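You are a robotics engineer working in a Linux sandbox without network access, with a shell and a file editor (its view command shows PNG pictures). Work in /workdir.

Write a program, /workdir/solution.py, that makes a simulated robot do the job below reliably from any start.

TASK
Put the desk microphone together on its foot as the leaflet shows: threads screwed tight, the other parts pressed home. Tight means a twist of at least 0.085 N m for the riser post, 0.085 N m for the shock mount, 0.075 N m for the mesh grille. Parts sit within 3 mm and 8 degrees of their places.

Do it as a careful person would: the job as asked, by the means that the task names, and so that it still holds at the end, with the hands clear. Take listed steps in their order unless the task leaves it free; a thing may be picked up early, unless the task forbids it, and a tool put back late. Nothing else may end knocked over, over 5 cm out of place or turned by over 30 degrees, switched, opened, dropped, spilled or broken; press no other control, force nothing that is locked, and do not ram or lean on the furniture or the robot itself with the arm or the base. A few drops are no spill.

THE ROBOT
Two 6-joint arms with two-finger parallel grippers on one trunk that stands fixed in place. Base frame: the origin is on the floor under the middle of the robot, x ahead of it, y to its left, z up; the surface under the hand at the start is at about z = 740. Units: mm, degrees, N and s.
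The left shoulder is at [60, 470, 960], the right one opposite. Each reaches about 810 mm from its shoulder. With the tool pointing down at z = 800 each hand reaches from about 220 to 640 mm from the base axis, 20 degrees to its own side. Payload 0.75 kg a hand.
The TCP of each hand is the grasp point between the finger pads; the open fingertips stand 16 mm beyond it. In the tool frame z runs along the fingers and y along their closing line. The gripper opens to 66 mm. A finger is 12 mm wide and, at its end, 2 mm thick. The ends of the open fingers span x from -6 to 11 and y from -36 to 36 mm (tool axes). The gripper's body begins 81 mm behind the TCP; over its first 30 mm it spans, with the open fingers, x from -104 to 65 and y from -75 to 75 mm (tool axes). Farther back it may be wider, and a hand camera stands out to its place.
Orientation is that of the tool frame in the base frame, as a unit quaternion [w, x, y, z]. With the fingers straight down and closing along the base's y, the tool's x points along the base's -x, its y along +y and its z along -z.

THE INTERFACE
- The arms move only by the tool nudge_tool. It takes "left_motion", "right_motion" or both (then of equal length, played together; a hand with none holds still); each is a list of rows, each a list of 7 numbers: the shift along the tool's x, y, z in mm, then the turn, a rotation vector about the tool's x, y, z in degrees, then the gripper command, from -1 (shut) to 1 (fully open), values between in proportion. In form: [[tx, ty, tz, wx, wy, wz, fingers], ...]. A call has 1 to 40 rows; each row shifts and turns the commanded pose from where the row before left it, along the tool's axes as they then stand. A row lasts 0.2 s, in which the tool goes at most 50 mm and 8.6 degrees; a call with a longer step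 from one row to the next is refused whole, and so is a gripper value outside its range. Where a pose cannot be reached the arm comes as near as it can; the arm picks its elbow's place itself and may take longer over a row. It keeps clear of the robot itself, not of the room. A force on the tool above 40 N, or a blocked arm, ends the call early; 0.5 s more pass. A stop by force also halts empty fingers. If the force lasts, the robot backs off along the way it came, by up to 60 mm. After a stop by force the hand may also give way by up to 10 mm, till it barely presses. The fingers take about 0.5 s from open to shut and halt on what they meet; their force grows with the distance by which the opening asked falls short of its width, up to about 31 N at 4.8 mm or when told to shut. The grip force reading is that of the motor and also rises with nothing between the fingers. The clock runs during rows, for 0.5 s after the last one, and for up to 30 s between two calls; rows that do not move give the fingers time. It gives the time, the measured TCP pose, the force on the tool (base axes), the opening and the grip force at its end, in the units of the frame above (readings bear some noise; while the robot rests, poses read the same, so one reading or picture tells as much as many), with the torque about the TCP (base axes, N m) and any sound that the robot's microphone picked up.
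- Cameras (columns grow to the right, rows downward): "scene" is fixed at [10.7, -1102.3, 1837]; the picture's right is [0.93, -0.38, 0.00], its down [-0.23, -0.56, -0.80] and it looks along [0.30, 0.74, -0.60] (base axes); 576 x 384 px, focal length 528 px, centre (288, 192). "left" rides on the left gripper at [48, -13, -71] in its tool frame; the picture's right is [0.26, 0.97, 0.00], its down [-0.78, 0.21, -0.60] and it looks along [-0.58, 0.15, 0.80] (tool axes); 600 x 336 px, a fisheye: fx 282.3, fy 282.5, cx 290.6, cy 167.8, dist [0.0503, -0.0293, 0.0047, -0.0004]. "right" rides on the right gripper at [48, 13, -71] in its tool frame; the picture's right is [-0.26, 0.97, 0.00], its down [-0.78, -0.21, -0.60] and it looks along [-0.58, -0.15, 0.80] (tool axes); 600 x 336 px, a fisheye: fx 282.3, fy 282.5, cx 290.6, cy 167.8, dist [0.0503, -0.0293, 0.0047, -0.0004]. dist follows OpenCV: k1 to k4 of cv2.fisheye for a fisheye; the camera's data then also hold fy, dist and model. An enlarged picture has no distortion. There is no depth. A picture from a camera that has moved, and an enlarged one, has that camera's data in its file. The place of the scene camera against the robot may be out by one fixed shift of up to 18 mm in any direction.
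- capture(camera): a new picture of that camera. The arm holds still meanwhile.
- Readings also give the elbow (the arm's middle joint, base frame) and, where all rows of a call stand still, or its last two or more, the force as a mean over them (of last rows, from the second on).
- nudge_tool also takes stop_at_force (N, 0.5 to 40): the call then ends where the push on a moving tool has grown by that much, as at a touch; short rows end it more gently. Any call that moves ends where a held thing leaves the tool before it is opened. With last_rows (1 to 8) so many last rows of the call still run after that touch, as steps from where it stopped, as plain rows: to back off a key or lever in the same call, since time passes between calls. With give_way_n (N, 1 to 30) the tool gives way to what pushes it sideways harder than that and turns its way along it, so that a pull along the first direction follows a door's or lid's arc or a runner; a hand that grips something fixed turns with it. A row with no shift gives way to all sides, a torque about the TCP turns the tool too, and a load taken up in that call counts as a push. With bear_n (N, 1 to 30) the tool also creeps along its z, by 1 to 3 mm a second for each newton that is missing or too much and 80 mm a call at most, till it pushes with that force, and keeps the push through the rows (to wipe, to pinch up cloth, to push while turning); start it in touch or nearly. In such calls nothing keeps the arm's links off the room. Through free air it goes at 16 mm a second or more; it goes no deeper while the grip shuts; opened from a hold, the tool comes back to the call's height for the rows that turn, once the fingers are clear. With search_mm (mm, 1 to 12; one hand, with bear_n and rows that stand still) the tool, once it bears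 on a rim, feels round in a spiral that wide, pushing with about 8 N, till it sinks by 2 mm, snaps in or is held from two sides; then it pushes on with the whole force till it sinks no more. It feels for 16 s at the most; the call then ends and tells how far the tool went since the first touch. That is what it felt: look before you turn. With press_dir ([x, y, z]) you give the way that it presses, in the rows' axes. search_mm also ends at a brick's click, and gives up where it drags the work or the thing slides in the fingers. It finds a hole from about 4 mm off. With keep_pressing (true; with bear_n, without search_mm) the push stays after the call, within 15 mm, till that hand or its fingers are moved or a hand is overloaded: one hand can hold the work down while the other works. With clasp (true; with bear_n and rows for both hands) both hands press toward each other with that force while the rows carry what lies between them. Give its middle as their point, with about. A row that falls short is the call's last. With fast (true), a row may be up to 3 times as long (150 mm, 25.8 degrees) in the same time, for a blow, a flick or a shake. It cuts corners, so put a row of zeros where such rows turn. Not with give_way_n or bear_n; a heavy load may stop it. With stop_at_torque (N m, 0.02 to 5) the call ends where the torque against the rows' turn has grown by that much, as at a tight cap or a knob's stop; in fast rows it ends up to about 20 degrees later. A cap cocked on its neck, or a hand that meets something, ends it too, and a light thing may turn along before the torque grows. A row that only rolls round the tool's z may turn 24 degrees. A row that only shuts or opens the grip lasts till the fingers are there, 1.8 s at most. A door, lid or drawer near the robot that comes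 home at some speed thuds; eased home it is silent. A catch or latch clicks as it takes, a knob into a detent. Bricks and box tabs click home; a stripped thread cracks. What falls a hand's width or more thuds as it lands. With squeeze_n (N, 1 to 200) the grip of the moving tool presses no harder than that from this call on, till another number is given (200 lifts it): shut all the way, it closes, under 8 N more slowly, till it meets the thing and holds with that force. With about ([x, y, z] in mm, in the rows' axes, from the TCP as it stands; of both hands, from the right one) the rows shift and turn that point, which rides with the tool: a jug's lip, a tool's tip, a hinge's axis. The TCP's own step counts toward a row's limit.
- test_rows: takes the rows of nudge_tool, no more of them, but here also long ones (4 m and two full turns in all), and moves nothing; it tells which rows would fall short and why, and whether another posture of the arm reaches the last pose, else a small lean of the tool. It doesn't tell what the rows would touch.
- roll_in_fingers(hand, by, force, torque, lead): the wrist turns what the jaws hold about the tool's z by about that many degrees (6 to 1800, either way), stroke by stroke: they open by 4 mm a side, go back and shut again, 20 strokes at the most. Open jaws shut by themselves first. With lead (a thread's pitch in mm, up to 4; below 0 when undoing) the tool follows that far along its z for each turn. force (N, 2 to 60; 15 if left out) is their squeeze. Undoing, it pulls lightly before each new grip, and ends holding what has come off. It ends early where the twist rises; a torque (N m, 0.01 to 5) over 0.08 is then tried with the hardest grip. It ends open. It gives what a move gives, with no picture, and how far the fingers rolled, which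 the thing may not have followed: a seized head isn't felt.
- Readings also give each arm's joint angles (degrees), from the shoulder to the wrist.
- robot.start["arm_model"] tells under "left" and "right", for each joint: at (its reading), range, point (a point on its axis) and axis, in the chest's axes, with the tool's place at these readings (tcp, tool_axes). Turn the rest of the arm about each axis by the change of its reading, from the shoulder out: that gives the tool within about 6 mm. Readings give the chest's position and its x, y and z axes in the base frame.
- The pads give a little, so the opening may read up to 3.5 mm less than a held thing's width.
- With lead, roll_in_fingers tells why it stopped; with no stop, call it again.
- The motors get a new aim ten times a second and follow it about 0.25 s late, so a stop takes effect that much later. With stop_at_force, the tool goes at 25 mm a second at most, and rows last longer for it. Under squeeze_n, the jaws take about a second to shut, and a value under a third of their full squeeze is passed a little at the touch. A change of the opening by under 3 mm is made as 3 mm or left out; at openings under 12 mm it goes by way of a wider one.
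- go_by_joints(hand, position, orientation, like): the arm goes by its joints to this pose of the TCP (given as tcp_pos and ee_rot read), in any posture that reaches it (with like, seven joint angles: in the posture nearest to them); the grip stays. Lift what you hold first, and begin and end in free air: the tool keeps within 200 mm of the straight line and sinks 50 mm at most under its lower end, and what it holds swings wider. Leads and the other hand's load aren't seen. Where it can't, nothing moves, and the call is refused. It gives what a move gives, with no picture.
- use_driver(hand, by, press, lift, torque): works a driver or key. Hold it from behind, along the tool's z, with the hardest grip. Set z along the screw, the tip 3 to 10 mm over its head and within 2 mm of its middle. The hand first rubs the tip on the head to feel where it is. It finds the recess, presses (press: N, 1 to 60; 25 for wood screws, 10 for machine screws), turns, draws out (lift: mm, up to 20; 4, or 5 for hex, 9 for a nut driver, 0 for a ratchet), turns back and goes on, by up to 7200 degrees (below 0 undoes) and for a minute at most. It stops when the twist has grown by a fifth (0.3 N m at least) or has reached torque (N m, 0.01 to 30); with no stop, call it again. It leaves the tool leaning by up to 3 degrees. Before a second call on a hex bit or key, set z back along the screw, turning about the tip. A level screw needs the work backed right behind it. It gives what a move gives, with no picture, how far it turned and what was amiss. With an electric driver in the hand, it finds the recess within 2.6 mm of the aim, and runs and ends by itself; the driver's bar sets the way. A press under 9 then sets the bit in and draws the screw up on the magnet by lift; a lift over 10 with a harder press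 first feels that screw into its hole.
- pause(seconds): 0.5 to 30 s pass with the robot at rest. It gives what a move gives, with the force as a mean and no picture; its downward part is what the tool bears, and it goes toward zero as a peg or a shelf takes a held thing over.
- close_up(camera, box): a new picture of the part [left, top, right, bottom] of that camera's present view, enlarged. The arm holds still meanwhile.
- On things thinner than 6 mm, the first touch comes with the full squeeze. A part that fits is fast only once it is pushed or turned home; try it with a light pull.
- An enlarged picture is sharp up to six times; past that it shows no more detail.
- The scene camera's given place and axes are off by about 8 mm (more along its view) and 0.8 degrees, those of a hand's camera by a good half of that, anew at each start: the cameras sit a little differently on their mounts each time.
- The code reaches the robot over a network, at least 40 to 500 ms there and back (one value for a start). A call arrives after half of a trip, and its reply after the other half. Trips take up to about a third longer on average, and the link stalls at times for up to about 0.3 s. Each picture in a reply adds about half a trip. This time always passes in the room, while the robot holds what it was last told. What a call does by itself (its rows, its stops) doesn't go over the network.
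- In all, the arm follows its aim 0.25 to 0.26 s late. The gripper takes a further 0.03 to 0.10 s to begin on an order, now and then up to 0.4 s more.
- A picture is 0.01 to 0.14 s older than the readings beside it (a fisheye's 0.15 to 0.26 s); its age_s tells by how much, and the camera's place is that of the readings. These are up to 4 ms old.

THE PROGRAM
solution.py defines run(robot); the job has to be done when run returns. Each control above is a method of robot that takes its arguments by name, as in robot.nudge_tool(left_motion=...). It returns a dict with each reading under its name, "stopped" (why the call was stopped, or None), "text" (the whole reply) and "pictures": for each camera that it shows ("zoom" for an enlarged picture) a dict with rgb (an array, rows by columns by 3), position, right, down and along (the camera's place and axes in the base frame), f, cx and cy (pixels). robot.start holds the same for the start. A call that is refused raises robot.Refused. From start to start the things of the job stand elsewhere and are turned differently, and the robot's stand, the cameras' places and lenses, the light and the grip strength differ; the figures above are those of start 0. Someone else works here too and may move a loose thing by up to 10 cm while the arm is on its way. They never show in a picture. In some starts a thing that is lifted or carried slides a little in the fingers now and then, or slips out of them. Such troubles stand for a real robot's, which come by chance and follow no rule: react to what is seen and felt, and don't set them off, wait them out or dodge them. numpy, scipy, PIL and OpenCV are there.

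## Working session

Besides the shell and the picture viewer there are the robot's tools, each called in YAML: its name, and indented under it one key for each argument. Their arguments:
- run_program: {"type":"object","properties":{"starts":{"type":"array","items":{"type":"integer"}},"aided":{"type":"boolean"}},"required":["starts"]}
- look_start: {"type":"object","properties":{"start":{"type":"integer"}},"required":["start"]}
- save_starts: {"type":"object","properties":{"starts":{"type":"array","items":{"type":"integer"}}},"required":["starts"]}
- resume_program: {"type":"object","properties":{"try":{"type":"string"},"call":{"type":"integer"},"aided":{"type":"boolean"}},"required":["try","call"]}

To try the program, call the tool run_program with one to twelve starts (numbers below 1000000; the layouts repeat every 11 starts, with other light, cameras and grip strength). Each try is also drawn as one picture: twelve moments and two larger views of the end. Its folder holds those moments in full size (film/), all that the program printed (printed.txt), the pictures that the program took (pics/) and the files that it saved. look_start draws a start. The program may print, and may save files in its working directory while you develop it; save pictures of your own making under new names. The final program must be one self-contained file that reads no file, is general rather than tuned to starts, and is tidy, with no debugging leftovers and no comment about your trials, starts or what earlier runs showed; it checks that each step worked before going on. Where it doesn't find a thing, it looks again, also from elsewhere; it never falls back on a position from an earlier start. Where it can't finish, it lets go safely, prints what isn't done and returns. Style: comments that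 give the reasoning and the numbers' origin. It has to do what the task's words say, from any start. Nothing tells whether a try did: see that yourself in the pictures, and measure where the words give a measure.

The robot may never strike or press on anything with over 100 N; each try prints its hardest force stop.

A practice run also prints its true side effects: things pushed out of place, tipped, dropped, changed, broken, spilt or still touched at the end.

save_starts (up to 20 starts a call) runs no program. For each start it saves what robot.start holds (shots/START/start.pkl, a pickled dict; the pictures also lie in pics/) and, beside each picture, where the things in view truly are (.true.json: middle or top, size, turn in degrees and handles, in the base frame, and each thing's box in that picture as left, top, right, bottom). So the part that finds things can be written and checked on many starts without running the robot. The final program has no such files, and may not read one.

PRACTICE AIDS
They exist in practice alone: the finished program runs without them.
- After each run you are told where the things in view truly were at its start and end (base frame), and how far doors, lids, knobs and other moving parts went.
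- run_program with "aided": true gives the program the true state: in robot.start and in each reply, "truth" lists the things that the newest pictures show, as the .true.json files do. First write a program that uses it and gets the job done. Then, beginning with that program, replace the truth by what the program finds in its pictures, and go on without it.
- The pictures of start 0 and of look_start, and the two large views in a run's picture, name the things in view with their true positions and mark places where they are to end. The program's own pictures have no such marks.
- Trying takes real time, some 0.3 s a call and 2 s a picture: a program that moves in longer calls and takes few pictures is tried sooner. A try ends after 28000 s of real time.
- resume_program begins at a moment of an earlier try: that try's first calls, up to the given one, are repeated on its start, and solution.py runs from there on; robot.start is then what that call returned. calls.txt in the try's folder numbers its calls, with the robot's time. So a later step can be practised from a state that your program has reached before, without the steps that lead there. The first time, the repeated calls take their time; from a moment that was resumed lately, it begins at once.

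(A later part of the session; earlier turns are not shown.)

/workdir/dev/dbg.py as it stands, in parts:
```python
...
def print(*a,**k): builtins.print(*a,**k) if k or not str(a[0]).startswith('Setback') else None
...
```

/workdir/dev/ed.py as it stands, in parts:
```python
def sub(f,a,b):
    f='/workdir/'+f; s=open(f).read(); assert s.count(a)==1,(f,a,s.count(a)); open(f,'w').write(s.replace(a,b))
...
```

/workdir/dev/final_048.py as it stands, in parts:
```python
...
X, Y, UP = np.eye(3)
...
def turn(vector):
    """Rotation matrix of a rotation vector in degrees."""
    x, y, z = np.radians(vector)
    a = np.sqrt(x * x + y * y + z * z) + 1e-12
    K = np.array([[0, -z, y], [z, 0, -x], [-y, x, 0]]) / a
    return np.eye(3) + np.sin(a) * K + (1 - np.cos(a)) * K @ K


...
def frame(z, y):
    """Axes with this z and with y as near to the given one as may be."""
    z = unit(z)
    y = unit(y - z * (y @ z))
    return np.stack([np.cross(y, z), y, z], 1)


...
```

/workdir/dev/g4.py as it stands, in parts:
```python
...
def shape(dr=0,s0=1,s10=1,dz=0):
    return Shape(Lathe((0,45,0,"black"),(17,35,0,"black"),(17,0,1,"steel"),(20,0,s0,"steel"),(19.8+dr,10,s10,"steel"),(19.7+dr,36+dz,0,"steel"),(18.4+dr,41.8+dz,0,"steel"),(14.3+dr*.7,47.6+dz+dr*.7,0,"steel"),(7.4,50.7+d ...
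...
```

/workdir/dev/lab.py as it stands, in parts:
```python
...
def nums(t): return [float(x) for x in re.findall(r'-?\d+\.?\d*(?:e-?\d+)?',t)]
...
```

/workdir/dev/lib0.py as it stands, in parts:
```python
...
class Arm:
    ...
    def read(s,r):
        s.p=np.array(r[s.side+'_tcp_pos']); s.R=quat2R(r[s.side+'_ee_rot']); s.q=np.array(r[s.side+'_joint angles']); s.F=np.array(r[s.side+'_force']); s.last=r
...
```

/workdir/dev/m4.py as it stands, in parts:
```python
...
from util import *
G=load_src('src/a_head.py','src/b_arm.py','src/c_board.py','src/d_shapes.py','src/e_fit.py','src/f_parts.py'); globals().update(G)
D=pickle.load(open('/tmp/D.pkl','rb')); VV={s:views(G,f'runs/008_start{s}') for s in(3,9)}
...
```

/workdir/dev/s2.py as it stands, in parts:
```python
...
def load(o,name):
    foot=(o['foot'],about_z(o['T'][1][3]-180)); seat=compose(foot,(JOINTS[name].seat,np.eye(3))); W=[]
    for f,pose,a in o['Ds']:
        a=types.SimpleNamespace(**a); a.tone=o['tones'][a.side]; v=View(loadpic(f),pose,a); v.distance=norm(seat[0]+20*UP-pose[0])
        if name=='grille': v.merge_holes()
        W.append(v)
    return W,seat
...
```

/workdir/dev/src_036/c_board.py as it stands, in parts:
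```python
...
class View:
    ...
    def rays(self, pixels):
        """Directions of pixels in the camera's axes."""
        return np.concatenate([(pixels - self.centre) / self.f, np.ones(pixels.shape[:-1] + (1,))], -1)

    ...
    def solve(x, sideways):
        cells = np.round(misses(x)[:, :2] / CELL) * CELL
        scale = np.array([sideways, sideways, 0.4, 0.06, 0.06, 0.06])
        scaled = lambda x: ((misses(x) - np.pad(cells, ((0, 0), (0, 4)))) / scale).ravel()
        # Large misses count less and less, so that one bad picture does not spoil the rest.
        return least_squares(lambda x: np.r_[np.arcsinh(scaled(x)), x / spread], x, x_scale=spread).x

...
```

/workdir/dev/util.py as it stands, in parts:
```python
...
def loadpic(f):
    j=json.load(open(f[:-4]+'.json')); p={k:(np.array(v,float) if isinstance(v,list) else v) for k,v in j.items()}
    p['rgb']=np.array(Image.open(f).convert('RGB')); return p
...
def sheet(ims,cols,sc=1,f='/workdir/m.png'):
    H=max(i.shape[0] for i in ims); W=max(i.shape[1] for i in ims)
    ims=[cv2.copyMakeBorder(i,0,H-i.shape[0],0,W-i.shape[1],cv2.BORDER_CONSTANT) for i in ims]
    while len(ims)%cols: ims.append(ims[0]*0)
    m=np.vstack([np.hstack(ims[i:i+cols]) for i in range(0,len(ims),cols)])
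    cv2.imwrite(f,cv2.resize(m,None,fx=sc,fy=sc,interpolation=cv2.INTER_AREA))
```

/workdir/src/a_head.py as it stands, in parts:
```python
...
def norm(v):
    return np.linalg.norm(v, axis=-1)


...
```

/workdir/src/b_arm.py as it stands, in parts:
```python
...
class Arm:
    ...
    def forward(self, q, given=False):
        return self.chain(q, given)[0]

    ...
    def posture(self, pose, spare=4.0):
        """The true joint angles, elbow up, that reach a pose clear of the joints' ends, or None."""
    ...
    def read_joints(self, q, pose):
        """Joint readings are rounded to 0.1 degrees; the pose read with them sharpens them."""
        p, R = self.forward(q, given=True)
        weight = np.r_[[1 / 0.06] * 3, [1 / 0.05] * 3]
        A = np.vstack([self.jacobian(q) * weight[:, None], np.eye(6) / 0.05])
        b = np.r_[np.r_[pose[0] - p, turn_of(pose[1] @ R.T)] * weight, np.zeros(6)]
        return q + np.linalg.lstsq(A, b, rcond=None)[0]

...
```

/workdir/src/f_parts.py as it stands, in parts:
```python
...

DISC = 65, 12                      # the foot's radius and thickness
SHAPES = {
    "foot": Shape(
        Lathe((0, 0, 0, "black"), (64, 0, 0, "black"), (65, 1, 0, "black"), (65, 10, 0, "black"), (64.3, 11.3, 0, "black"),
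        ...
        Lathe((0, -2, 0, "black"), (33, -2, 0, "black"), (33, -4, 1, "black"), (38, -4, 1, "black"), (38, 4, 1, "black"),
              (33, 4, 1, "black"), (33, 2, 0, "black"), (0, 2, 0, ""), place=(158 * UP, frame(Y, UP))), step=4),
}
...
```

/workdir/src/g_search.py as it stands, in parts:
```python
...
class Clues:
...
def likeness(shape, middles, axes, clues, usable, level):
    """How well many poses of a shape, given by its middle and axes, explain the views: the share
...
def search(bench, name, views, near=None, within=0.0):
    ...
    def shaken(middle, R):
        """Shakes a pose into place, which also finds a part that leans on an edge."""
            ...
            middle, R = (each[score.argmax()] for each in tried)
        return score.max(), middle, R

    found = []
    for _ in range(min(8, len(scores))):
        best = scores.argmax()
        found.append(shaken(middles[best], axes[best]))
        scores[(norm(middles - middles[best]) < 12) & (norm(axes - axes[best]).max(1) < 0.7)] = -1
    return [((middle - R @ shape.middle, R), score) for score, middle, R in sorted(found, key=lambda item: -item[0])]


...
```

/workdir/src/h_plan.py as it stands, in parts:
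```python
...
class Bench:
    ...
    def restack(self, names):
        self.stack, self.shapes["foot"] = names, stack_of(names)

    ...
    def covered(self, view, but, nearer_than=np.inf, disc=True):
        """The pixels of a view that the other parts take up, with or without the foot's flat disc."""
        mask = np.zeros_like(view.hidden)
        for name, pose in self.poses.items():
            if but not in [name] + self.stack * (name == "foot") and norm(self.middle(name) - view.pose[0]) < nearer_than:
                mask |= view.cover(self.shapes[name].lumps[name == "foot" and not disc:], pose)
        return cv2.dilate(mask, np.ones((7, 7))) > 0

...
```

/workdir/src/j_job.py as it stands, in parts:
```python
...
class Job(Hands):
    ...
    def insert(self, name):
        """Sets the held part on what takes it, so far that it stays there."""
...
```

```bash
cd /workdir && cat > /tmp/sheet124.py <<'E'
import sys; sys.path.insert(0,'dev')
from util import *
d='runs/048_start124/pics/'
ims=[]
for n in (724,726,729,731,734,736,738,740,742,744,754,756,759,761,764,767,769,771,773,775,777,779,781,784,786,788,790,792,794,796,798,800,803,806,808,810):
    im=cv2.imread(d+'%03d_zoom.png'%n); im=cv2.resize(im,(260,260),interpolation=cv2.INTER_AREA); cv2.putText(im,str(n),(3,16),0,0.6,(0,0,255),2); ims.append(im)
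sheet(ims,6)
E
python3 /tmp/sheet124.py; sed -n 130,328p src/h_plan.py
```

```text
            inward = np.clip(420 - pose[0][0], -50, 50) * X      # between the robot's platform and the leaflet
            drawn = [arm.posture(end) for end in (backed(pose, 70), shifted(pose, 70 * UP), shifted(pose, 70 * UP + inward))]
            for rank, first in enumerate([[q]] + [[q, other] for other in drawn if other is not None]):
                for lift in (0, 10, 22, 40):
                    yield lift + 30 * rank, first + [first[-1] - lift * np.eye(6)[1]] * (lift > 0)

        ways = sorted(itertools.product(ways_out(arm.q), ways_out(goal)), key=lambda way: way[0][0] + way[1][0])
        for wanted, ((_, out), (_, back)) in itertools.product((25, 12, 2), ways):
            stops = [tuple(q) for q in out + back[::-1]]
            if all(free(a, b, wanted) for a, b in zip(stops, stops[1:])):
                return stops
        raise Trouble(f"there is no free way for the {arm.side} arm")

    def travel(self, arm, goal):
        """Follows the route at up to 30 mm and 7 degrees a row, slower at both ends."""
        if arm.aim_guessed:
            arm.relax()
        stops = self.route(arm, goal)
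        fine = np.vstack([np.linspace(a, b, 20) for a, b in zip(stops, stops[1:])])
        poses = [arm.forward(q) for q in fine]
        steps = [max(norm(b[0] - a[0]) / 30, norm(turn_of(a[1].T @ b[1])) / 7) for a, b in zip(poses, poses[1:])]
        # With the elbow under 60 degrees, the joints' friction at full speed may read as the 40 N that stop the robot.
        slowness = np.clip((90 - fine[1:, 2]) / 20, 1, 2.5)
        way = np.r_[0, (slowness * np.maximum(steps, np.abs(np.diff(fine, axis=0)).max(1) / 9)).cumsum()]
        speeds = np.r_[0.3, 0.6, np.ones(int(way[-1])), 0.6, 0.3]
        marks = speeds.cumsum() / speeds.sum() * way[-1]
        arm.follow(np.stack([np.interp(marks, way, joint) for joint in fine.T], 1), rest=2)

    def in_the_way(self, point, radius):
        """Whether a thing there crowds the foot at its home, or blocks its way to it."""
        apart = norm((np.linspace(self.poses["foot"][0], HOME, 30) - point)[:, :2])
        return apart[-1] < ELBOW_ROOM + radius or apart.argmin() > 0 and apart.min() < SHAPES["foot"].radius + radius + 10


def awkwardness(q):
    """A cost of a posture: a stretched elbow and a straight or twisted wrist make it less exact."""
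    return max(0, 40 - q[2]) / 12 + max(0, 30 - q[4]) / 8 + (q[3] / 90) ** 2 + (q[5] / 170) ** 4 + (q[5] / 200) ** 2


def backed(pose, by):
    """The pose drawn back along its own z."""
    return shifted(pose, -by * pose[1][:, 2])


def hold_pose(point, slant, side, flip, depth):
    """The tool's pose in a part's frame. The tool comes slanted from the part's top toward one of
    its sides; the point lies between the pads at a depth beyond the TCP."""
    R = about_z(side) @ about_y(slant) @ TOOL_DOWN @ about_z(180 * flip)
    return point - R @ (PAD + depth * UP), R


def grasps(bench, arms, name, slants, holds, chance, deepest=4):
    """Ways to take a part where it lies, the best first. Chance shuffles ways that are about as good.
    Depth is how far beyond the TCP the part lies; at 16 it would be at the very fingertips."""
    found = []
    for arm, (rank, hold), slant, flip in itertools.product(arms, enumerate(holds), slants, (0, 1)):
        for side in hold.sides:
            pose = compose(bench.poses[name], hold_pose(hold.point, slant, side, flip, 12))
            q = arm.posture(pose, spare=8) if pose[1][2, 2] < -0.45 else None
            if q is not None and not bench.hopeless(bench.jaws(name, hold, pose)):
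                # A closing line that isn't level makes one finger touch first and roll the part.
                cost = awkwardness(q) + 6 * abs(pose[1][2, 1]) + 2 * (1 + pose[1][2, 2]) + rank + chance()
                found += [(cost + 0.15 * (depth - deepest), depth, len(found), arm, hold, (slant, side, flip))
                          for depth in range(deepest, 13, 2)]
    found.sort(key=lambda way: way[0])
    for least in (0.5, -1.5):      # where nothing else will do, a fingertip may just brush the table
        given = set()
        for cost, depth, number, arm, hold, angles in found:
            pose = compose(bench.poses[name], hold_pose(hold.point, *angles, depth))
            q = arm.posture(pose, spare=8)
            if number in given or q is None or bench.room(arm, q, hold.opening) < least:
                continue
            back, up = (arm.line(end, step=12, start=q) for end in (backed(pose, APPROACH), shifted(pose, 40 * UP)))
            if back and up and all(bench.room(arm, other, hold.opening) > least for other in back):
                given.add(number)
                yield Plan(cost, arm, pose, q, hold)


def free_spots(bench, arm, name, chance):
    """Flat places on the board or the table with room round them, the best for this arm first."""
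    spots = np.array([[x, y, 0.0] for x in range(260, 560, 15) for y in range(-330, 331, 15)])
    spots[:, 2] = bench.ground(spots)
    room, to_edge = bench.clutter(spots + 8 * UP, but=[name]), bench.to_edge(spots)
    reach = norm((spots - arm.shoulder)[:, :2])
    cost = np.abs(reach - 420) / 100 + np.maximum(0, 130 - room) / 25 + np.maximum(0, 330 - spots[:, 0]) / 40
    cost += [chance() for _ in spots]
    found = []
    for i in np.argsort(cost):
        if (room[i] > 50 and to_edge[i] > 35 and abs(reach[i] - 410) < 130 and not bench.in_the_way(spots[i], 55)
                and all(norm(spots[i] - other) > 55 for other in found)):
            found.append(spots[i])
    return found[:5]


def standing(spots):
    return [(rank / 2, (spot, about_z(yaw))) for rank, spot in enumerate(spots) for yaw in range(0, 360, 10)]


def lying(bench, arm, name, held, spots, anyhow):
    """Poses of a held part on its side, the better the easier it then is to take it so that it can be
    stood up: slanted from its top, with the block on the hand's back toward that top. Where it has to be
    put down anyhow, it may also be set on one end and left to tip over."""
    shape, point = SHAPES[name], HOLDS[name][0].point
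    below = held[1][2] * ([1, 1, 0] if shape.round else Y)      # the tool as upright as may be; the hoop flat
    found = []
    for tilt in (0, 10, -10, 25, -25, 50, -50) if anyhow else (0,):
        flat = about_y(tilt) @ frame(X, UP) @ frame(UP, -below).T
        low = ((shape.hull - point) @ flat.T)[:, 2].min()
        for (rank, spot), yaw in itertools.product(enumerate(spots), range(0, 360, 15)):
            R = about_z(yaw) @ flat
            pose = spot - low * UP - R @ point, R
            q = arm.posture((spot - low * UP, about_z(yaw) @ about_y(33) @ TOOL_DOWN), spare=20)
            points = shape.hull @ R.T + pose[0]
            if (anyhow or q is not None) and np.all(bench.ground(points) == spot[2]) and bench.clutter(points, but=[name]).min() > 20:
                cost = rank / 2 + abs(tilt) / 4 + (5 if q is None else awkwardness(q))
                # Fingers on the filter's thin stem reach below it; it is then let go a little above the table.
                found += [(cost + gap, shifted(pose, gap * UP)) for gap in ((0, 4, 8, 12) if anyhow or not shape.round else (0,))]
    return found


def placings(bench, arm, name, held, hold, poses, least=0.5):
    """Ways to put a held part into one of some poses, each with a cost of its own; the best first."""
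    found = []
    for cost, pose in poses:
        pose = compose(pose, inverse(held))
        q = arm.posture(pose, spare=8)
        if q is not None:
            found.append(Plan(cost + awkwardness(q), arm, pose, q, hold))
    for plan in sorted(found, key=lambda plan: plan.cost):
        if bench.room(arm, plan.q, hold.opening, but=[name]) > least:
            paths = [arm.line(end, start=plan.q) for end in (shifted(plan.pose, 40 * UP), backed(plan.pose, APPROACH))]
            if all(paths) and all(bench.room(arm, q, hold.opening, but=[name]) > 0.5 for q in paths[0] + paths[1]):
                yield plan


def nudges(bench, arms, name, opening, chance):
    """Ways to push a part into the open with the fingertips, the best first: the arm, and the tool's
    poses before and after. The tips come down 10 mm behind the part, and move it by 40."""
    (p, R), middle = bench.poses[name], bench.middle(name)
    points = SHAPES[name].hull @ R.T + p
    upper = points[points[:, 2] > middle[2]]      # the rest touches what it lies on
    found = []
    for way in around(1, 0, np.radians(range(0, 360, 20))):
        now, *then = (bench.clutter(upper + far * way, but=[name]).min() for far in (0, 10, 25, 40))
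        if min(then) > min(now, 2) - 1:
            end = middle + 40 * way
            cost = abs(end[0] - 420) / 60 - min(bench.clutter(end[None] + 15 * UP, but=[name])[0], 40) / 8
            cost -= 3 * bench.stays_level(name, 40 * way)
            behind = (middle + way * (((points - middle) @ way).min() - 10)) * [1, 1, 0]
            for arm, height, slant, side, flip in itertools.product(arms, (6, 16), (0, 20, 40, 55), ROUND[::3], (0, 1)):
                pose = hold_pose(behind + (points[:, 2].min() + height) * UP, slant, side, flip, FINGER[0, 0])
                q = arm.posture(pose, spare=8)
                if q is not None:
                    found.append((cost + awkwardness(q) + height / 10 + chance(), arm, q, pose, shifted(pose, 50 * way)))
    for _, arm, q, start, end in sorted(found, key=lambda way: way[0]):
        if bench.room(arm, q, opening) > 2:
            down, along = (arm.line(goal, step=10, start=q) for goal in (backed(start, APPROACH), end))
            up = along and arm.line(backed(end, APPROACH), step=10, start=along[-1])
            if (down and up and all(bench.room(arm, other, opening) > 2 for other in down)
                    and all(bench.room(arm, other, opening, but=[name]) > 2 for other in along + up)):
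                yield arm, start, end


def slides(bench, plan, spin):
    """Joint paths that slide the foot toward its home in a grasp while turning it by all or some of
    a spin, as far as the arm can follow; each with how much of the work it gets done."""
    p, R = start = bench.poses["foot"]
    grip = compose(inverse(start), plan.pose)
    lean = turn_of(swing(R[:, 2], UP))
    rim = around(SHAPES["foot"].radius, 0, np.linspace(0, 2 * np.pi, 36))
    for degrees in (spin, spin / 2, 0):
        work = norm(HOME - p) / 12 + abs(degrees) / 5      # in rows of 12 mm or 5 degrees
        poses = []
        for k in np.arange(1, int(work) + 3) / (int(work) + 2):
            at = p + k * (HOME - p)
            at[2] = TABLE_Z + (BOARD_Z - TABLE_Z) * np.sqrt(np.mean(bench.ground(at + rim) == BOARD_Z))      # over the edge
            poses.append(compose((at, about_z(k * degrees) @ turn(min(1, 3 * k) * lean) @ R), grip))
        path = plan.arm.along(poses, plan.q)
        while path and not plan.arm.line(backed(plan.arm.forward(path[-1]), APPROACH), start=path[-1]):
            path.pop()
        if path:
            yield work * len(path) / len(poses), path


def viewpoints(bench, arm, at, distance, slope, chance):
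    """Postures from which the hand's camera sees a point, with the way it looks; the best first.
    Slope is how far from straight down it should look."""
    sight = arm.mount[1] @ unit([0, -0.3, 1])      # toward the picture's top, clear of the fingers
    found = []
    for tilt, side, roll in itertools.product((15, 35, 50, 62), range(0, 360, 20), (-60, 0, 60)):
        look = about_z(side) @ about_y(tilt) @ -UP
        R = about_z(bearing(at - arm.shoulder) + roll) @ TOOL_DOWN
        R = swing(R @ sight, look) @ R
        q = arm.posture((at - look * distance - R @ arm.mount[0], R), spare=8)
        if q is not None:
            found.append((awkwardness(q) + abs(tilt - slope) / 25 + np.abs(q - arm.q).max() / 150 + chance(), q, look))
    for _, q, look in sorted(found, key=lambda item: item[0]):
        if bench.room(arm, q, arm.width, arm.held) > 20:
            yield q, look
```

View /workdir/m.png

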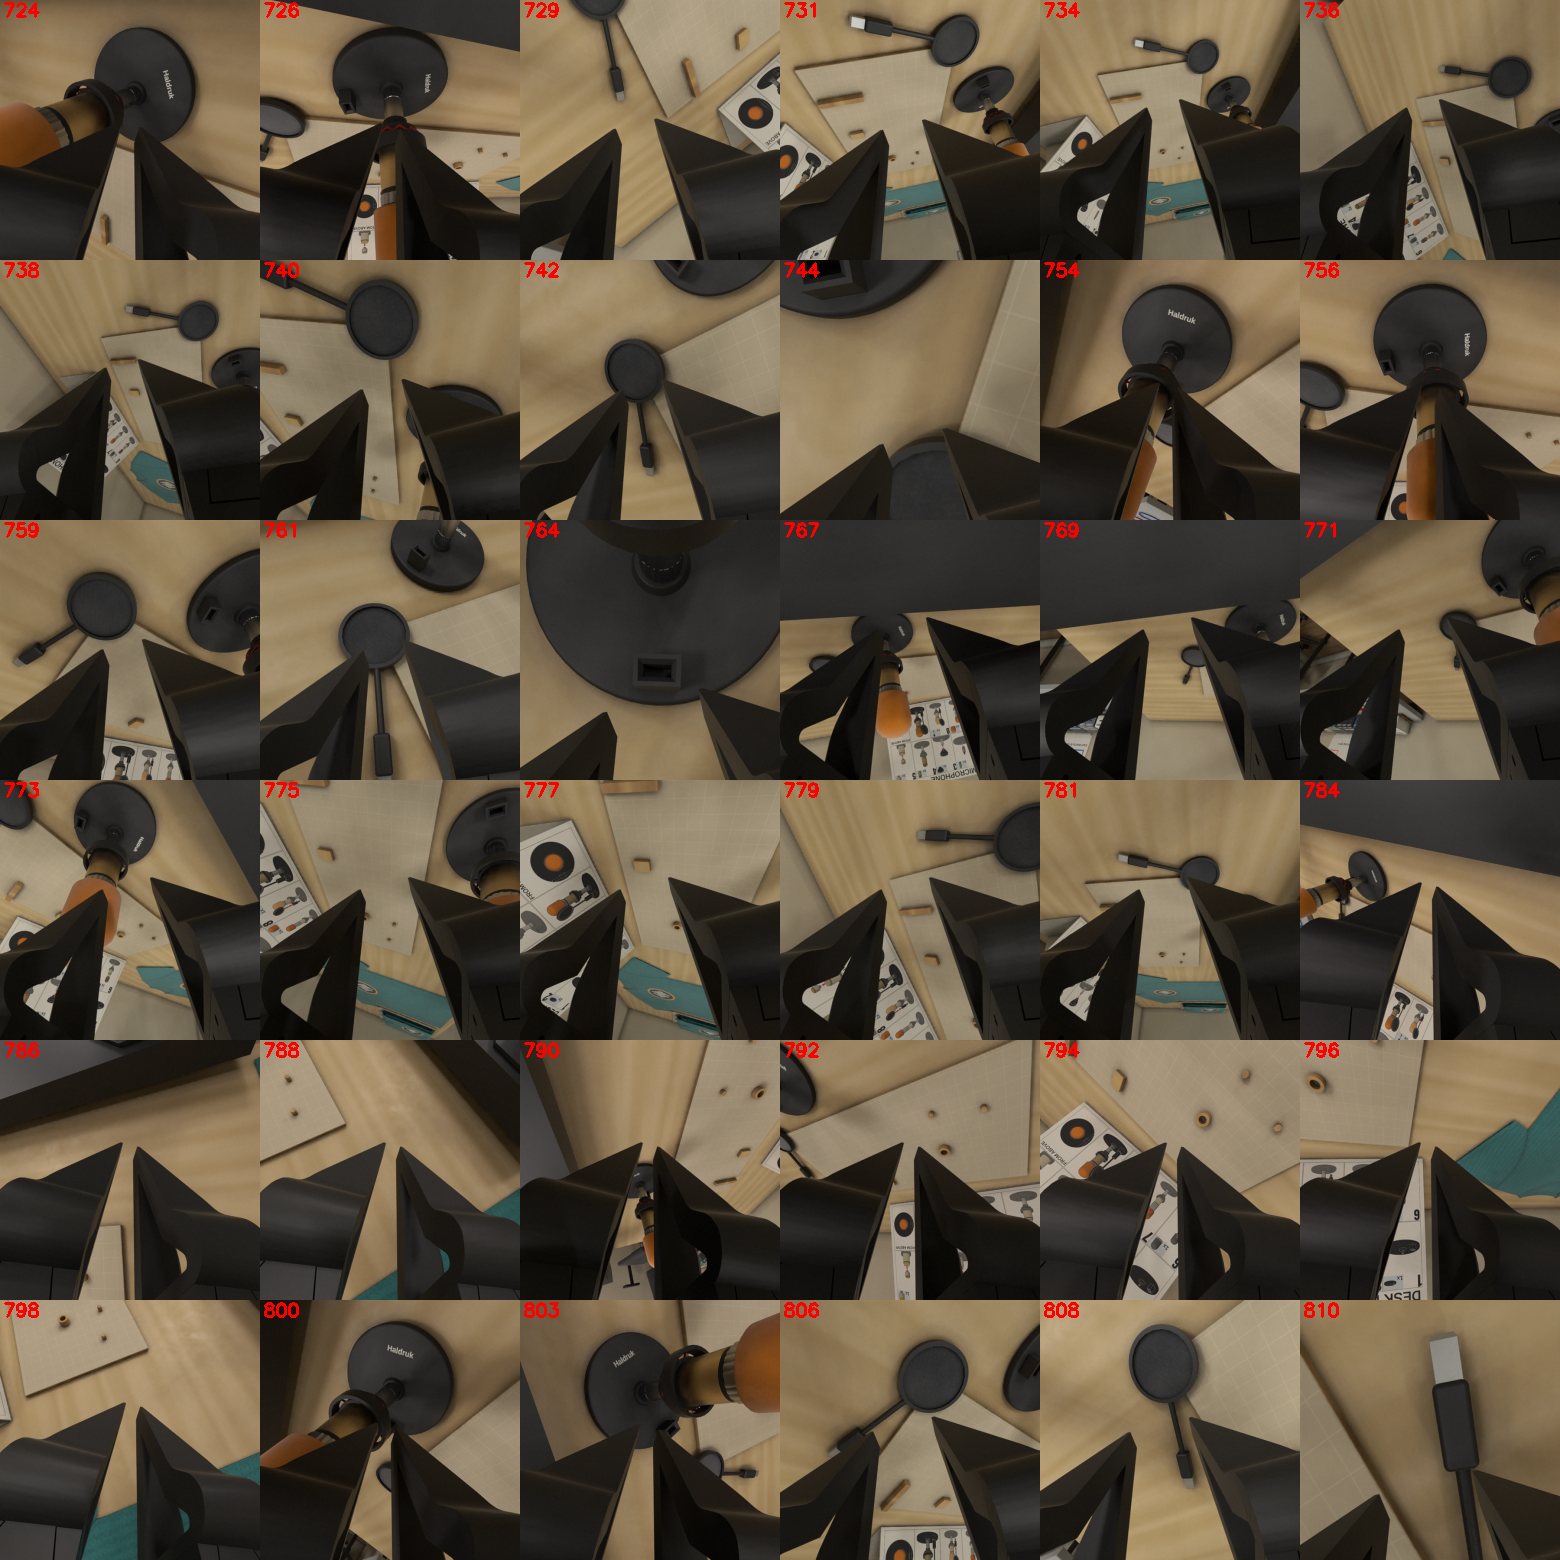

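```bash
cd /workdir && cat > dev/replay.py <<'E'
"""Rebuilds calibration and views of an undebugged run from its pictures."""
import sys, pickle, glob, types, os
sys.path.insert(0,'/workdir/dev')
from util import *
def source(f=None):
    G={}
    txt=open(f).read() if f else ''.join(l for n in sorted(glob.glob('/workdir/src/*.py')) for l in open(n) if not l.rstrip().endswith('#D'))
    exec(txt,G); return G
class Replay:
    def __init__(s,G,d,start):
        s.G=G; s.d=d
        s.robot=types.SimpleNamespace(start=pickle.load(open('/workdir/shots/%d/start.pkl'%start,'rb')))
        s.arms=[G['Arm'](s.robot,side) for side in ('left','right')]
        s.nums=sorted(int(os.path.basename(f).split('_')[0]) for f in glob.glob(d+'/pics/*zoom.png'))
    def view(s,n,arm,width):
        G=s.G; pic=loadpic(s.d+'/pics/%03d_zoom.png'%n)
        pose=G['compose'](G['camera_pose'](pic),G['inverse'](arm.given_mount))
        o,sh=arm.offset,arm.shift; arm.offset,arm.shift=np.zeros(6),np.zeros(3)
        q=arm.posture(pose,spare=-30); arm.offset,arm.shift=o,sh
        if q is None: return None
        arm.reading=arm.read_joints(q,pose); arm.width=width
        return G['View'](pic,G['compose'](arm.pose,arm.mount),arm)
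    def calibrate(s,groups):
        G=s.G; pic=s.robot.start['pictures']['scene']; board=G['find_board'](G['View'](pic,G['camera_pose'](pic)))
        boards=[];taken=[]
        for arm,ns in zip(s.arms,groups):
            vs=[s.view(n,arm,66) for n in ns]; b,ag=G['calibrate'](arm,vs,board); print(arm.side,ag); boards.append(b); taken.append(vs)
        s.bench=G['Bench'](G['join_arms'](s.arms,boards))
        for arm,vs in zip(s.arms,taken):
            for v in vs: v.pose=G['compose'](arm.forward(v.reading+arm.offset),arm.mount)
            arm.tone=G['board_tone'](vs,s.bench.board)
    def look(s,n,arm,width,name,at):
        v=s.view(n,arm,width); v.distance=np.linalg.norm(at-v.pose[0])
        if name: v.hidden|=s.bench.covered(v,but=name,nearer_than=v.distance-20,disc=False)
        return v
E
cat > /tmp/r124.py <<'E'
import sys; sys.path.insert(0,'/workdir/dev')
from replay import *
np.set_printoptions(precision=2,suppress=True)
G=source(sys.argv[1] if len(sys.argv)>1 else None); r=Replay(G,'/workdir/runs/048_start124',124)
r.calibrate([r.nums[:8],r.nums[8:16]]); b=r.bench; L,R=r.arms
b.restack(list(G['JOINTS'])[:-1]); b.poses['foot']=(G['HOME'].copy(),np.eye(3))
at=G['HOME']+25*G['UP']
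vs=[r.look(n,R,30,'foot',at) for n in (754,756)]
pose,sc,su=G['measure'](b,'foot',vs); print('foot',pose[0],G['bearing'](pose[1][:,1]),sc,su); b.poses['foot']=pose
S=G['SHAPES']['filter']; print('middle',S.middle,S.radius)
near=np.array([400,-250,750.])
vs=[r.look(n,R,30,None,near) for n in (734,736,738)]
for within in (160,):
  for near in ([400,-250,750.],[450,-300,750.],[380,-150,750.],[500,-200,750.]):
    f=G['search'](b,'filter',vs,np.array(near),within); print(near)
    for (p,Rr),sc in f[:5]: print('   ',round(sc,2),p+Rr@S.middle,p+Rr@[0,0,158],Rr[:,2])
ims=[]
for pair in ((740,742),(759,761),(806,808)):
    c=[r.view(n,R,30) for n in pair]
    # where both views aim
    A=sum(np.eye(3)-np.outer(d,d) for d in [v.pose[1]@G['unit'](v.rays(v.size/2.)) for v in c]); bb=sum((np.eye(3)-np.outer(d,d))@v.pose[0] for v in c for d in [v.pose[1]@G['unit'](v.rays(v.size/2.))])
    print(pair,'aim',np.linalg.solve(A,bb))
E
python3 /tmp/r124.py
```

```text
left 7
right 8Traceback (most recent call last):
  File "/tmp/r124.py", line 8, in <module>
    vs=[r.look(n,R,30,'foot',at) for n in (754,756)]
        ~~~~~~^^^^^^^^^^^^^^^^^^
  File "/workdir/dev/replay.py", line 33, in look
    v=s.view(n,arm,width); v.distance=np.linalg.norm(at-v.pose[0])
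                                                        ^^^^^^
AttributeError: 'NoneType' object has no attribute 'pose'
```

```bash
cd /workdir && sed -i "s/vs=\[r.look(n,R,30,'foot',at) for n in (754,756)\]/vs=[r.look(n,L,10,'foot',at) for n in (754,756)]/" /tmp/r124.py && python3 /tmp/r124.py
```

```text
left 7
right 8
foot [295.65  10.37 739.06] -68.0958445163238 1.0509255199631704 0.5452543889670449
middle [  0.     0.   126.99] 127.05110027208931
[400, -250, 750.0]
    0.89 [393.81 -95.99 751.74] [ 388.02 -126.31  748.73] [-0.19 -0.98 -0.1 ]
    0.87 [380.67 -96.53 753.15] [ 387.26 -126.75  750.96] [ 0.21 -0.97 -0.07]
    0.83 [401.06 -99.09 753.52] [ 387.48 -126.84  750.81] [-0.44 -0.89 -0.09]
    0.83 [ 364.81 -105.99  757.56] [ 386.99 -127.3   753.6 ] [ 0.72 -0.69 -0.13]
    0.79 [ 384.13 -158.23  750.54] [ 387.09 -127.38  751.61] [0.1  0.99 0.03]
[450, -300, 750.0]
    1.01 [ 416.26 -138.23  751.87] [ 387.23 -127.37  753.05] [-0.94  0.35  0.04]
    0.8 [ 387.47 -158.37  750.36] [ 387.84 -127.4   752.04] [0.01 1.   0.05]
    0.79 [ 378.92 -156.79  750.56] [ 387.42 -126.99  751.9 ] [0.27 0.96 0.04]
    0.78 [ 386.4  -158.49  752.66] [ 387.34 -127.56  754.74] [0.03 1.   0.07]
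    0.77 [ 392.38 -157.71  750.17] [ 387.51 -127.11  751.38] [-0.16  0.99  0.04]
[380, -150, 750.0]
    0.89 [393.81 -95.99 751.74] [ 388.02 -126.31  748.73] [-0.19 -0.98 -0.1 ]
    0.87 [380.67 -96.53 753.15] [ 387.26 -126.75  750.96] [ 0.21 -0.97 -0.07]
    0.83 [401.06 -99.09 753.52] [ 387.48 -126.84  750.81] [-0.44 -0.89 -0.09]
    0.83 [ 364.81 -105.99  757.56] [ 386.99 -127.3   753.6 ] [ 0.72 -0.69 -0.13]
    0.79 [ 384.13 -158.23  750.54] [ 387.09 -127.38  751.61] [0.1  0.99 0.03]
[500, -200, 750.0]
    1.01 [ 416.41 -137.58  750.46] [ 387.45 -126.5   751.07] [-0.93  0.36  0.02]
    0.9 [391.   -95.91 753.6 ] [ 388.03 -126.56  749.9 ] [-0.1  -0.99 -0.12]
    0.83 [401.06 -99.09 753.52] [ 387.48 -126.84  750.81] [-0.44 -0.89 -0.09]
    0.78 [ 372.35 -154.86  754.95] [ 386.9  -127.49  753.86] [ 0.47  0.88 -0.03]
    0.78 [ 385.25 -158.08  751.4 ] [ 387.19 -127.13  751.35] [ 0.06  1.   -0.  ]
(740, 742) aim [382.31 -92.47 812.68]
(759, 761) aim [406.37 -99.58 765.56]
(806, 808) aim [ 436.85 -142.01  793.  ]
```

```bash
cd /workdir && ls -t dev | head -40; cat dev/dbg.py; ls runs/*/views.pkl | wc -l; ls runs/*/views.pkl | tail -30; nproc; cat dev/ed.py final.sh
```

```text
replay.py
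final_048.py
fake.py
final_046.py
final_044.py
lint.py
dbg.py
askew.py
lean_test.py
stress.py
mc.py
src_036
foam_variant.py
d3.py
d1.py
d2.py
h1.py
src_027
last.py
foam1.py
slips.py
sol_027.py
f2.py
f1.py
s4.py
s3.py
s2.py
s1.py
g9.py
g8.py
src_026
g7.py
g6.py
g5.py
g4.py
g3.py
sol_026.py
full.py
g2.py
g1.py


# ---- development only ----
TN={'foot':'stand foot','riser':'riser post','mount':'shock mount','body':'microphone body','capsule':'microphone capsule','grille':'mesh grille','foam':'foam windscreen','filter':'pop filter'}
LOGF=open('dbg.txt','w'); ROBOT=None; MAX_SETBACKS=5
def say(*a): print('%4d %3d'%(len(ROBOT.log)-1,ROBOT.npic),*a,file=LOGF,flush=True)
def truth(job,n):
    t=ROBOT.truth.get(TN[n]); return t and '<%d %d %d y%d t%d>'%(*t['centre'],t['yaw'],t['tilt']) or ''
def status(job,tag,n):
    a=job.arm; r=ROBOT.log[-1][2]; P=compose(a.pose,a.held[1]) if a.held else job.bench.poses[n]
    ex=[l[:110] for l in r['text'].split('\n') if l and not l.startswith(('left','right','chest','time','truth','stops so far')) and 'of its own' not in l][:3]
    say(tag,P[0]-job.bench.seat(n)[0],'F',a.force,'Tz %.2f'%a.torque,'w',a.width,truth(job,n),truth(job,'foot'),*ex)
def save_state(job,tag,**kw):
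    A=[{k:v for k,v in a.__dict__.items() if k!='robot'} for a in job.arms]
    J={k:v for k,v in job.__dict__.items() if k not in('robot','arms','arm','bench','filter_arm','hold')}
    pickle.dump((A,J,job.arms.index(job.arm),0,job.hold and tuple(job.hold),(job.bench.board,job.bench.stack),job.bench.poses,ROBOT.truth,dict(ROBOT.start),kw),open('state_%d_%s.pkl'%(len(ROBOT.log)-1+BASE,tag),'wb')); say('STATE',tag,len(ROBOT.log)-1+BASE)
BASE=0
import builtins
def print(*a,**k): builtins.print(*a,**k) if k or not str(a[0]).startswith('Setback') else None
def load_state(robot,f):
    global BASE
    BASE=int(f.split('state_')[1].split('_')[0])
    A,J,i,k,hold,board,poses,T,start,kw=pickle.load(open(f,'rb')); robot.start=start; robot.truth={**T,**robot.truth}
    job=Job.__new__(Job); job.__dict__.update(J); job.robot=robot; job.arms=[]
    for d in A: a=Arm.__new__(Arm); a.__dict__.update(d); a.robot=robot; job.arms.append(a)
    job.arm=job.arms[i]; job.hold=hold and Hold(*hold); job.bench=Bench(board[0]); job.bench.poses=poses
    job.bench.restack(board[1]); return job,kw
def harness(robot,f):
    global ROBOT
    ROBOT=Log(robot); t0=time.time(); c0=time.process_time()
    try: f(ROBOT)
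    except Exception: traceback.print_exc(file=LOGF); builtins.print(traceback.format_exc()[-70:])
    finally: say('END robot %.0f s, real %.0f s, cpu %.0f s'%(ROBOT.t,time.time()-t0,time.process_time()-c0)); ROBOT.save()
def resumed(robot,runs,tag):
    import glob
    for f in glob.glob('/workdir/runs/%s_start*/state_*_%s.pkl'%(runs,tag)):
        n=int(f.split('state_')[1].split('_')[0]); d=f.rsplit('/',1)[0]
        t=[l.split() for l in open(d+'/calls.txt') if l.split()[0]==str(n)]
        if t and abs(float(t[0][1])-robot.start['time_s'])<2.5 and all(abs(a['reading']-np.delete(robot.start[a['side']+'_joint angles'],2)).max()<1.5 for S in [pickle.load(open(f,'rb'))] for a in [S[0][S[2]]]): say('resumed',f); return load_state(robot,f)
    raise Exception('no state %s'%robot.start['time_s'])
122
runs/036_start60/views.pkl
runs/036_start61/views.pkl
runs/036_start62/views.pkl
runs/036_start63/views.pkl
runs/036_start64/views.pkl
runs/036_start65/views.pkl
runs/036_start66/views.pkl
runs/036_start67/views.pkl
runs/037_start68/views.pkl
runs/037_start69/views.pkl
runs/037_start70/views.pkl
runs/037_start71/views.pkl
runs/037_start72/views.pkl
runs/037_start73/views.pkl
runs/037_start74/views.pkl
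runs/037_start75/views.pkl
runs/037_start76/views.pkl
runs/037_start77/views.pkl
runs/037_start78/views.pkl
runs/037_start79/views.pkl
runs/038_start72/views.pkl
runs/039_start71/views.pkl
runs/040_start71/views.pkl
runs/041_start68/views.pkl
runs/042_start71/views.pkl
runs/043_start72/views.pkl
runs/045_start80/views.pkl
runs/045_start83/views.pkl
runs/045_start89/views.pkl
runs/045_start90/views.pkl
2
def sub(f,a,b):
    f='/workdir/'+f; s=open(f).read(); assert s.count(a)==1,(f,a,s.count(a)); open(f,'w').write(s.replace(a,b))
def between(f,a,b,new):
    f='/workdir/'+f; s=open(f).read(); i=s.index(a); j=s.index(b,i) if b else len(s); open(f,'w').write(s[:i]+new+s[j:])
#!/bin/bash
# builds the stripped program
cd /workdir; python3 - <<'PY'
import glob,re
parts=[''.join(l for l in open(f) if not l.rstrip().endswith('#D')).strip('\n') for f in sorted(glob.glob('src/*.py'))]
open('solution.py','w').write('\n\n\n'.join(parts)+'\n')
PY
python3 -m py_compile solution.py && wc solution.py
```

```bash
cd /workdir && python3 - <<'E'
import sys; sys.path.insert(0,'dev')
from ed import *
sub('src/f_parts.py','''DISC = 65, 12                      # the foot's radius and thickness
''','''DISC = 65, 12                      # the foot's radius and thickness
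HOOP = 158 * UP                    # the middle of the filter's hoop, from the end of its tongue
''')
sub('src/f_parts.py','place=(158 * UP, frame(Y, UP))','place=(HOOP, frame(Y, UP))')
sub('src/g_search.py','''    return [((middle - R @ shape.middle, R), score) for score''','''    if name == "filter" and found:
        # Its hoop outweighs its thin stem, which may lie between the ways tried so far; so that is swung all round the hoop.
        _, middle, R = max(found, key=lambda item: item[0])
        axes = np.array([turn(angle * axis) @ first for axis, first in ((R[:, 1], R), (UP, axes[0])) for angle in range(0, 360, 3)])
        middles = middle + (axes - R) @ (shape.middle - HOOP)
        best = likeness(shape, middles, axes, clues, usable, 0).argmax()
        found.append(shaken(middles[best], axes[best]))
    return [((middle - R @ shape.middle, R), score) for score''')
E
cat >> /tmp/r124.py <<'E'
for pair,mid in (((740,742),[393.8,-96,751.7]),((759,761),[393.8,-96,751.7]),((806,808),[416.3,-138,751.5])):
    Rr=G['about_z'](-11)@G['turn']([90,0,0]); b.poses['filter']=(np.array(mid)-Rr@S.middle,Rr)
    vs=[r.look(n,R,30,'filter',np.array(mid)) for n in pair]
    (p,Rr),sc,su=G['measure'](b,'filter',vs); print(pair,round(sc,2),round(su,2),p+Rr@S.middle,p+Rr@[0,0,158],Rr[:,2])
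    del b.poses['filter']
E
echo OLD; python3 /tmp/r124.py dev/final_048.py | tail -3; echo NEW; python3 /tmp/r124.py; cat dev/log.py; head -c 2500 dev/s4.py
```

```text
OLD
(740, 742) 1.14 0.45 [373.35 -99.48 751.51] [ 387.91 -126.73  748.85] [ 0.47 -0.88 -0.09]
(759, 761) 1.05 0.35 [385.18 -95.88 752.64] [ 387.41 -126.64  749.39] [ 0.07 -0.99 -0.1 ]
(806, 808) 1.23 0.62 [ 416.32 -137.25  749.3 ] [ 387.3  -126.35  749.62] [-0.94  0.35  0.01]
NEW
left 7
right 8
foot [295.65  10.37 739.06] -68.0958445163238 1.0509255199631704 0.5452543889670449
middle [  0.     0.   126.99] 127.05110027208931
[400, -250, 750.0]
    1.01 [ 416.36 -136.86  749.61] [ 387.45 -125.64  749.54] [-0.93  0.36 -0.  ]
    0.89 [393.81 -95.99 751.74] [ 388.02 -126.31  748.73] [-0.19 -0.98 -0.1 ]
    0.87 [380.67 -96.53 753.15] [ 387.26 -126.75  750.96] [ 0.21 -0.97 -0.07]
    0.83 [401.06 -99.09 753.52] [ 387.48 -126.84  750.81] [-0.44 -0.89 -0.09]
    0.83 [ 364.81 -105.99  757.56] [ 386.99 -127.3   753.6 ] [ 0.72 -0.69 -0.13]
[450, -300, 750.0]
    1.01 [ 416.4  -137.46  751.07] [ 387.43 -126.45  752.02] [-0.93  0.35  0.03]
    1.01 [ 416.26 -138.23  751.87] [ 387.23 -127.37  753.05] [-0.94  0.35  0.04]
    0.8 [ 387.47 -158.37  750.36] [ 387.84 -127.4   752.04] [0.01 1.   0.05]
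    0.79 [ 378.92 -156.79  750.56] [ 387.42 -126.99  751.9 ] [0.27 0.96 0.04]
    0.78 [ 386.4  -158.49  752.66] [ 387.34 -127.56  754.74] [0.03 1.   0.07]
[380, -150, 750.0]
    1.01 [ 416.36 -136.86  749.61] [ 387.45 -125.64  749.54] [-0.93  0.36 -0.  ]
    0.89 [393.81 -95.99 751.74] [ 388.02 -126.31  748.73] [-0.19 -0.98 -0.1 ]
    0.87 [380.67 -96.53 753.15] [ 387.26 -126.75  750.96] [ 0.21 -0.97 -0.07]
    0.83 [401.06 -99.09 753.52] [ 387.48 -126.84  750.81] [-0.44 -0.89 -0.09]
    0.83 [ 364.81 -105.99  757.56] [ 386.99 -127.3   753.6 ] [ 0.72 -0.69 -0.13]
[500, -200, 750.0]
    1.02 [ 416.58 -137.49  751.09] [ 387.61 -126.47  752.07] [-0.93  0.36  0.03]
    1.01 [ 416.41 -137.58  750.46] [ 387.45 -126.5   751.07] [-0.93  0.36  0.02]
    0.9 [391.   -95.91 753.6 ] [ 388.03 -126.56  749.9 ] [-0.1  -0.99 -0.12]
    0.83 [401.06 -99.09 753.52] [ 387.48 -126.84  750.81] [-0.44 -0.89 -0.09]
    0.78 [ 372.35 -154.86  754.95] [ 386.9  -127.49  753.86] [ 0.47  0.88 -0.03]
(740, 742) aim [382.31 -92.47 812.68]
(759, 761) aim [406.37 -99.58 765.56]
(806, 808) aim [ 436.85 -142.01  793.  ]
(740, 742) 1.14 0.56 [ 392.05 -157.3   745.53] [ 387.86 -126.79  749.1 ] [-0.14  0.98  0.12]
(759, 761) 1.12 0.47 [ 415.88 -114.76  752.77] [ 387.31 -126.45  749.77] [-0.92 -0.38 -0.1 ]
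(806, 808) 1.23 0.62 [ 416.32 -137.25  749.3 ] [ 387.3  -126.35  749.62] [-0.94  0.35  0.01]


# ---- development harness (not part of the final program) ----
import pickle, time, traceback
np.set_printoptions(suppress=True, linewidth=200, precision=2)
class Log:
    def __init__(s,robot):
        s.r=robot; s.start=robot.start; s.Refused=robot.Refused; s.log=[('start',{},s.strip(robot.start))]; s.notes=[]; s.npic=0; s.truth={}; s.keep(robot.start)
    def keep(s,r):
        for t in r.get('truth') or []: s.truth[t['name']]=t
        s.t=r.get('time_s',getattr(s,'t',0))
    def strip(s,r):
        o={k:v for k,v in r.items() if k!='pictures'}
        o['pictures']={c:{k:v for k,v in p.items() if k!='rgb'} for c,p in r.get('pictures',{}).items()}
        return o
    def __getattr__(s,n):
        f=getattr(s.r,n)
        def g(**kw):
            r=f(**kw); s.log.append((n,kw,s.strip(r))); s.keep(r)
            if n=='close_up': r['pictures']['zoom']['n']=s.npic; s.npic+=1
            return r
        return g
    def save(s): pickle.dump(s.log,open('log.pkl','wb')); pickle.dump(VIEWS,open('views.pkl','wb'))
VIEWS=[]
_vi=View.__init__
def _view_init(self,picture,pose,arm=None):
    _vi(self,picture,pose,arm); self.n=picture.get('n')
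    VIEWS.append(dict(n=self.n,pose=pose,side=arm and arm.side,reading=arm and arm.reading,opening=arm and arm.width,cal=arm and (arm.offset.copy(),arm.shift.copy(),arm.mount)))
View.__init__=_view_init
exec(open('/workdir/dev/lab.py').read())
Z=dict(riser=784,mount=817,body=849,capsule=890.5,grille=903,foam=919,filter=853); R=collections.defaultdict(list)
for d in sorted(glob.glob('runs/02[5-9]_*')+glob.glob('runs/03*')) if len(sys.argv)<2 else sys.argv[1:]:
    name=None
    for c,n,t in events(d,'STATE hover|sunk|searched \['):
        if t.startswith('STATE'): name=t.split()[1][6:]; R[name].append(d[-2:]+':'); k=0
        elif t.startswith('searched'): R[name][-1]+=' S'
        else:
            T=tru(t); R[name][-1]+=' %.1f'%vec(t)[0][2]+('(%.0f)'%(T[0][2]-Z[name]) if T else '')
for k in R: print(k,JOINTS[k].entry,' | '.join(R[k]))
```

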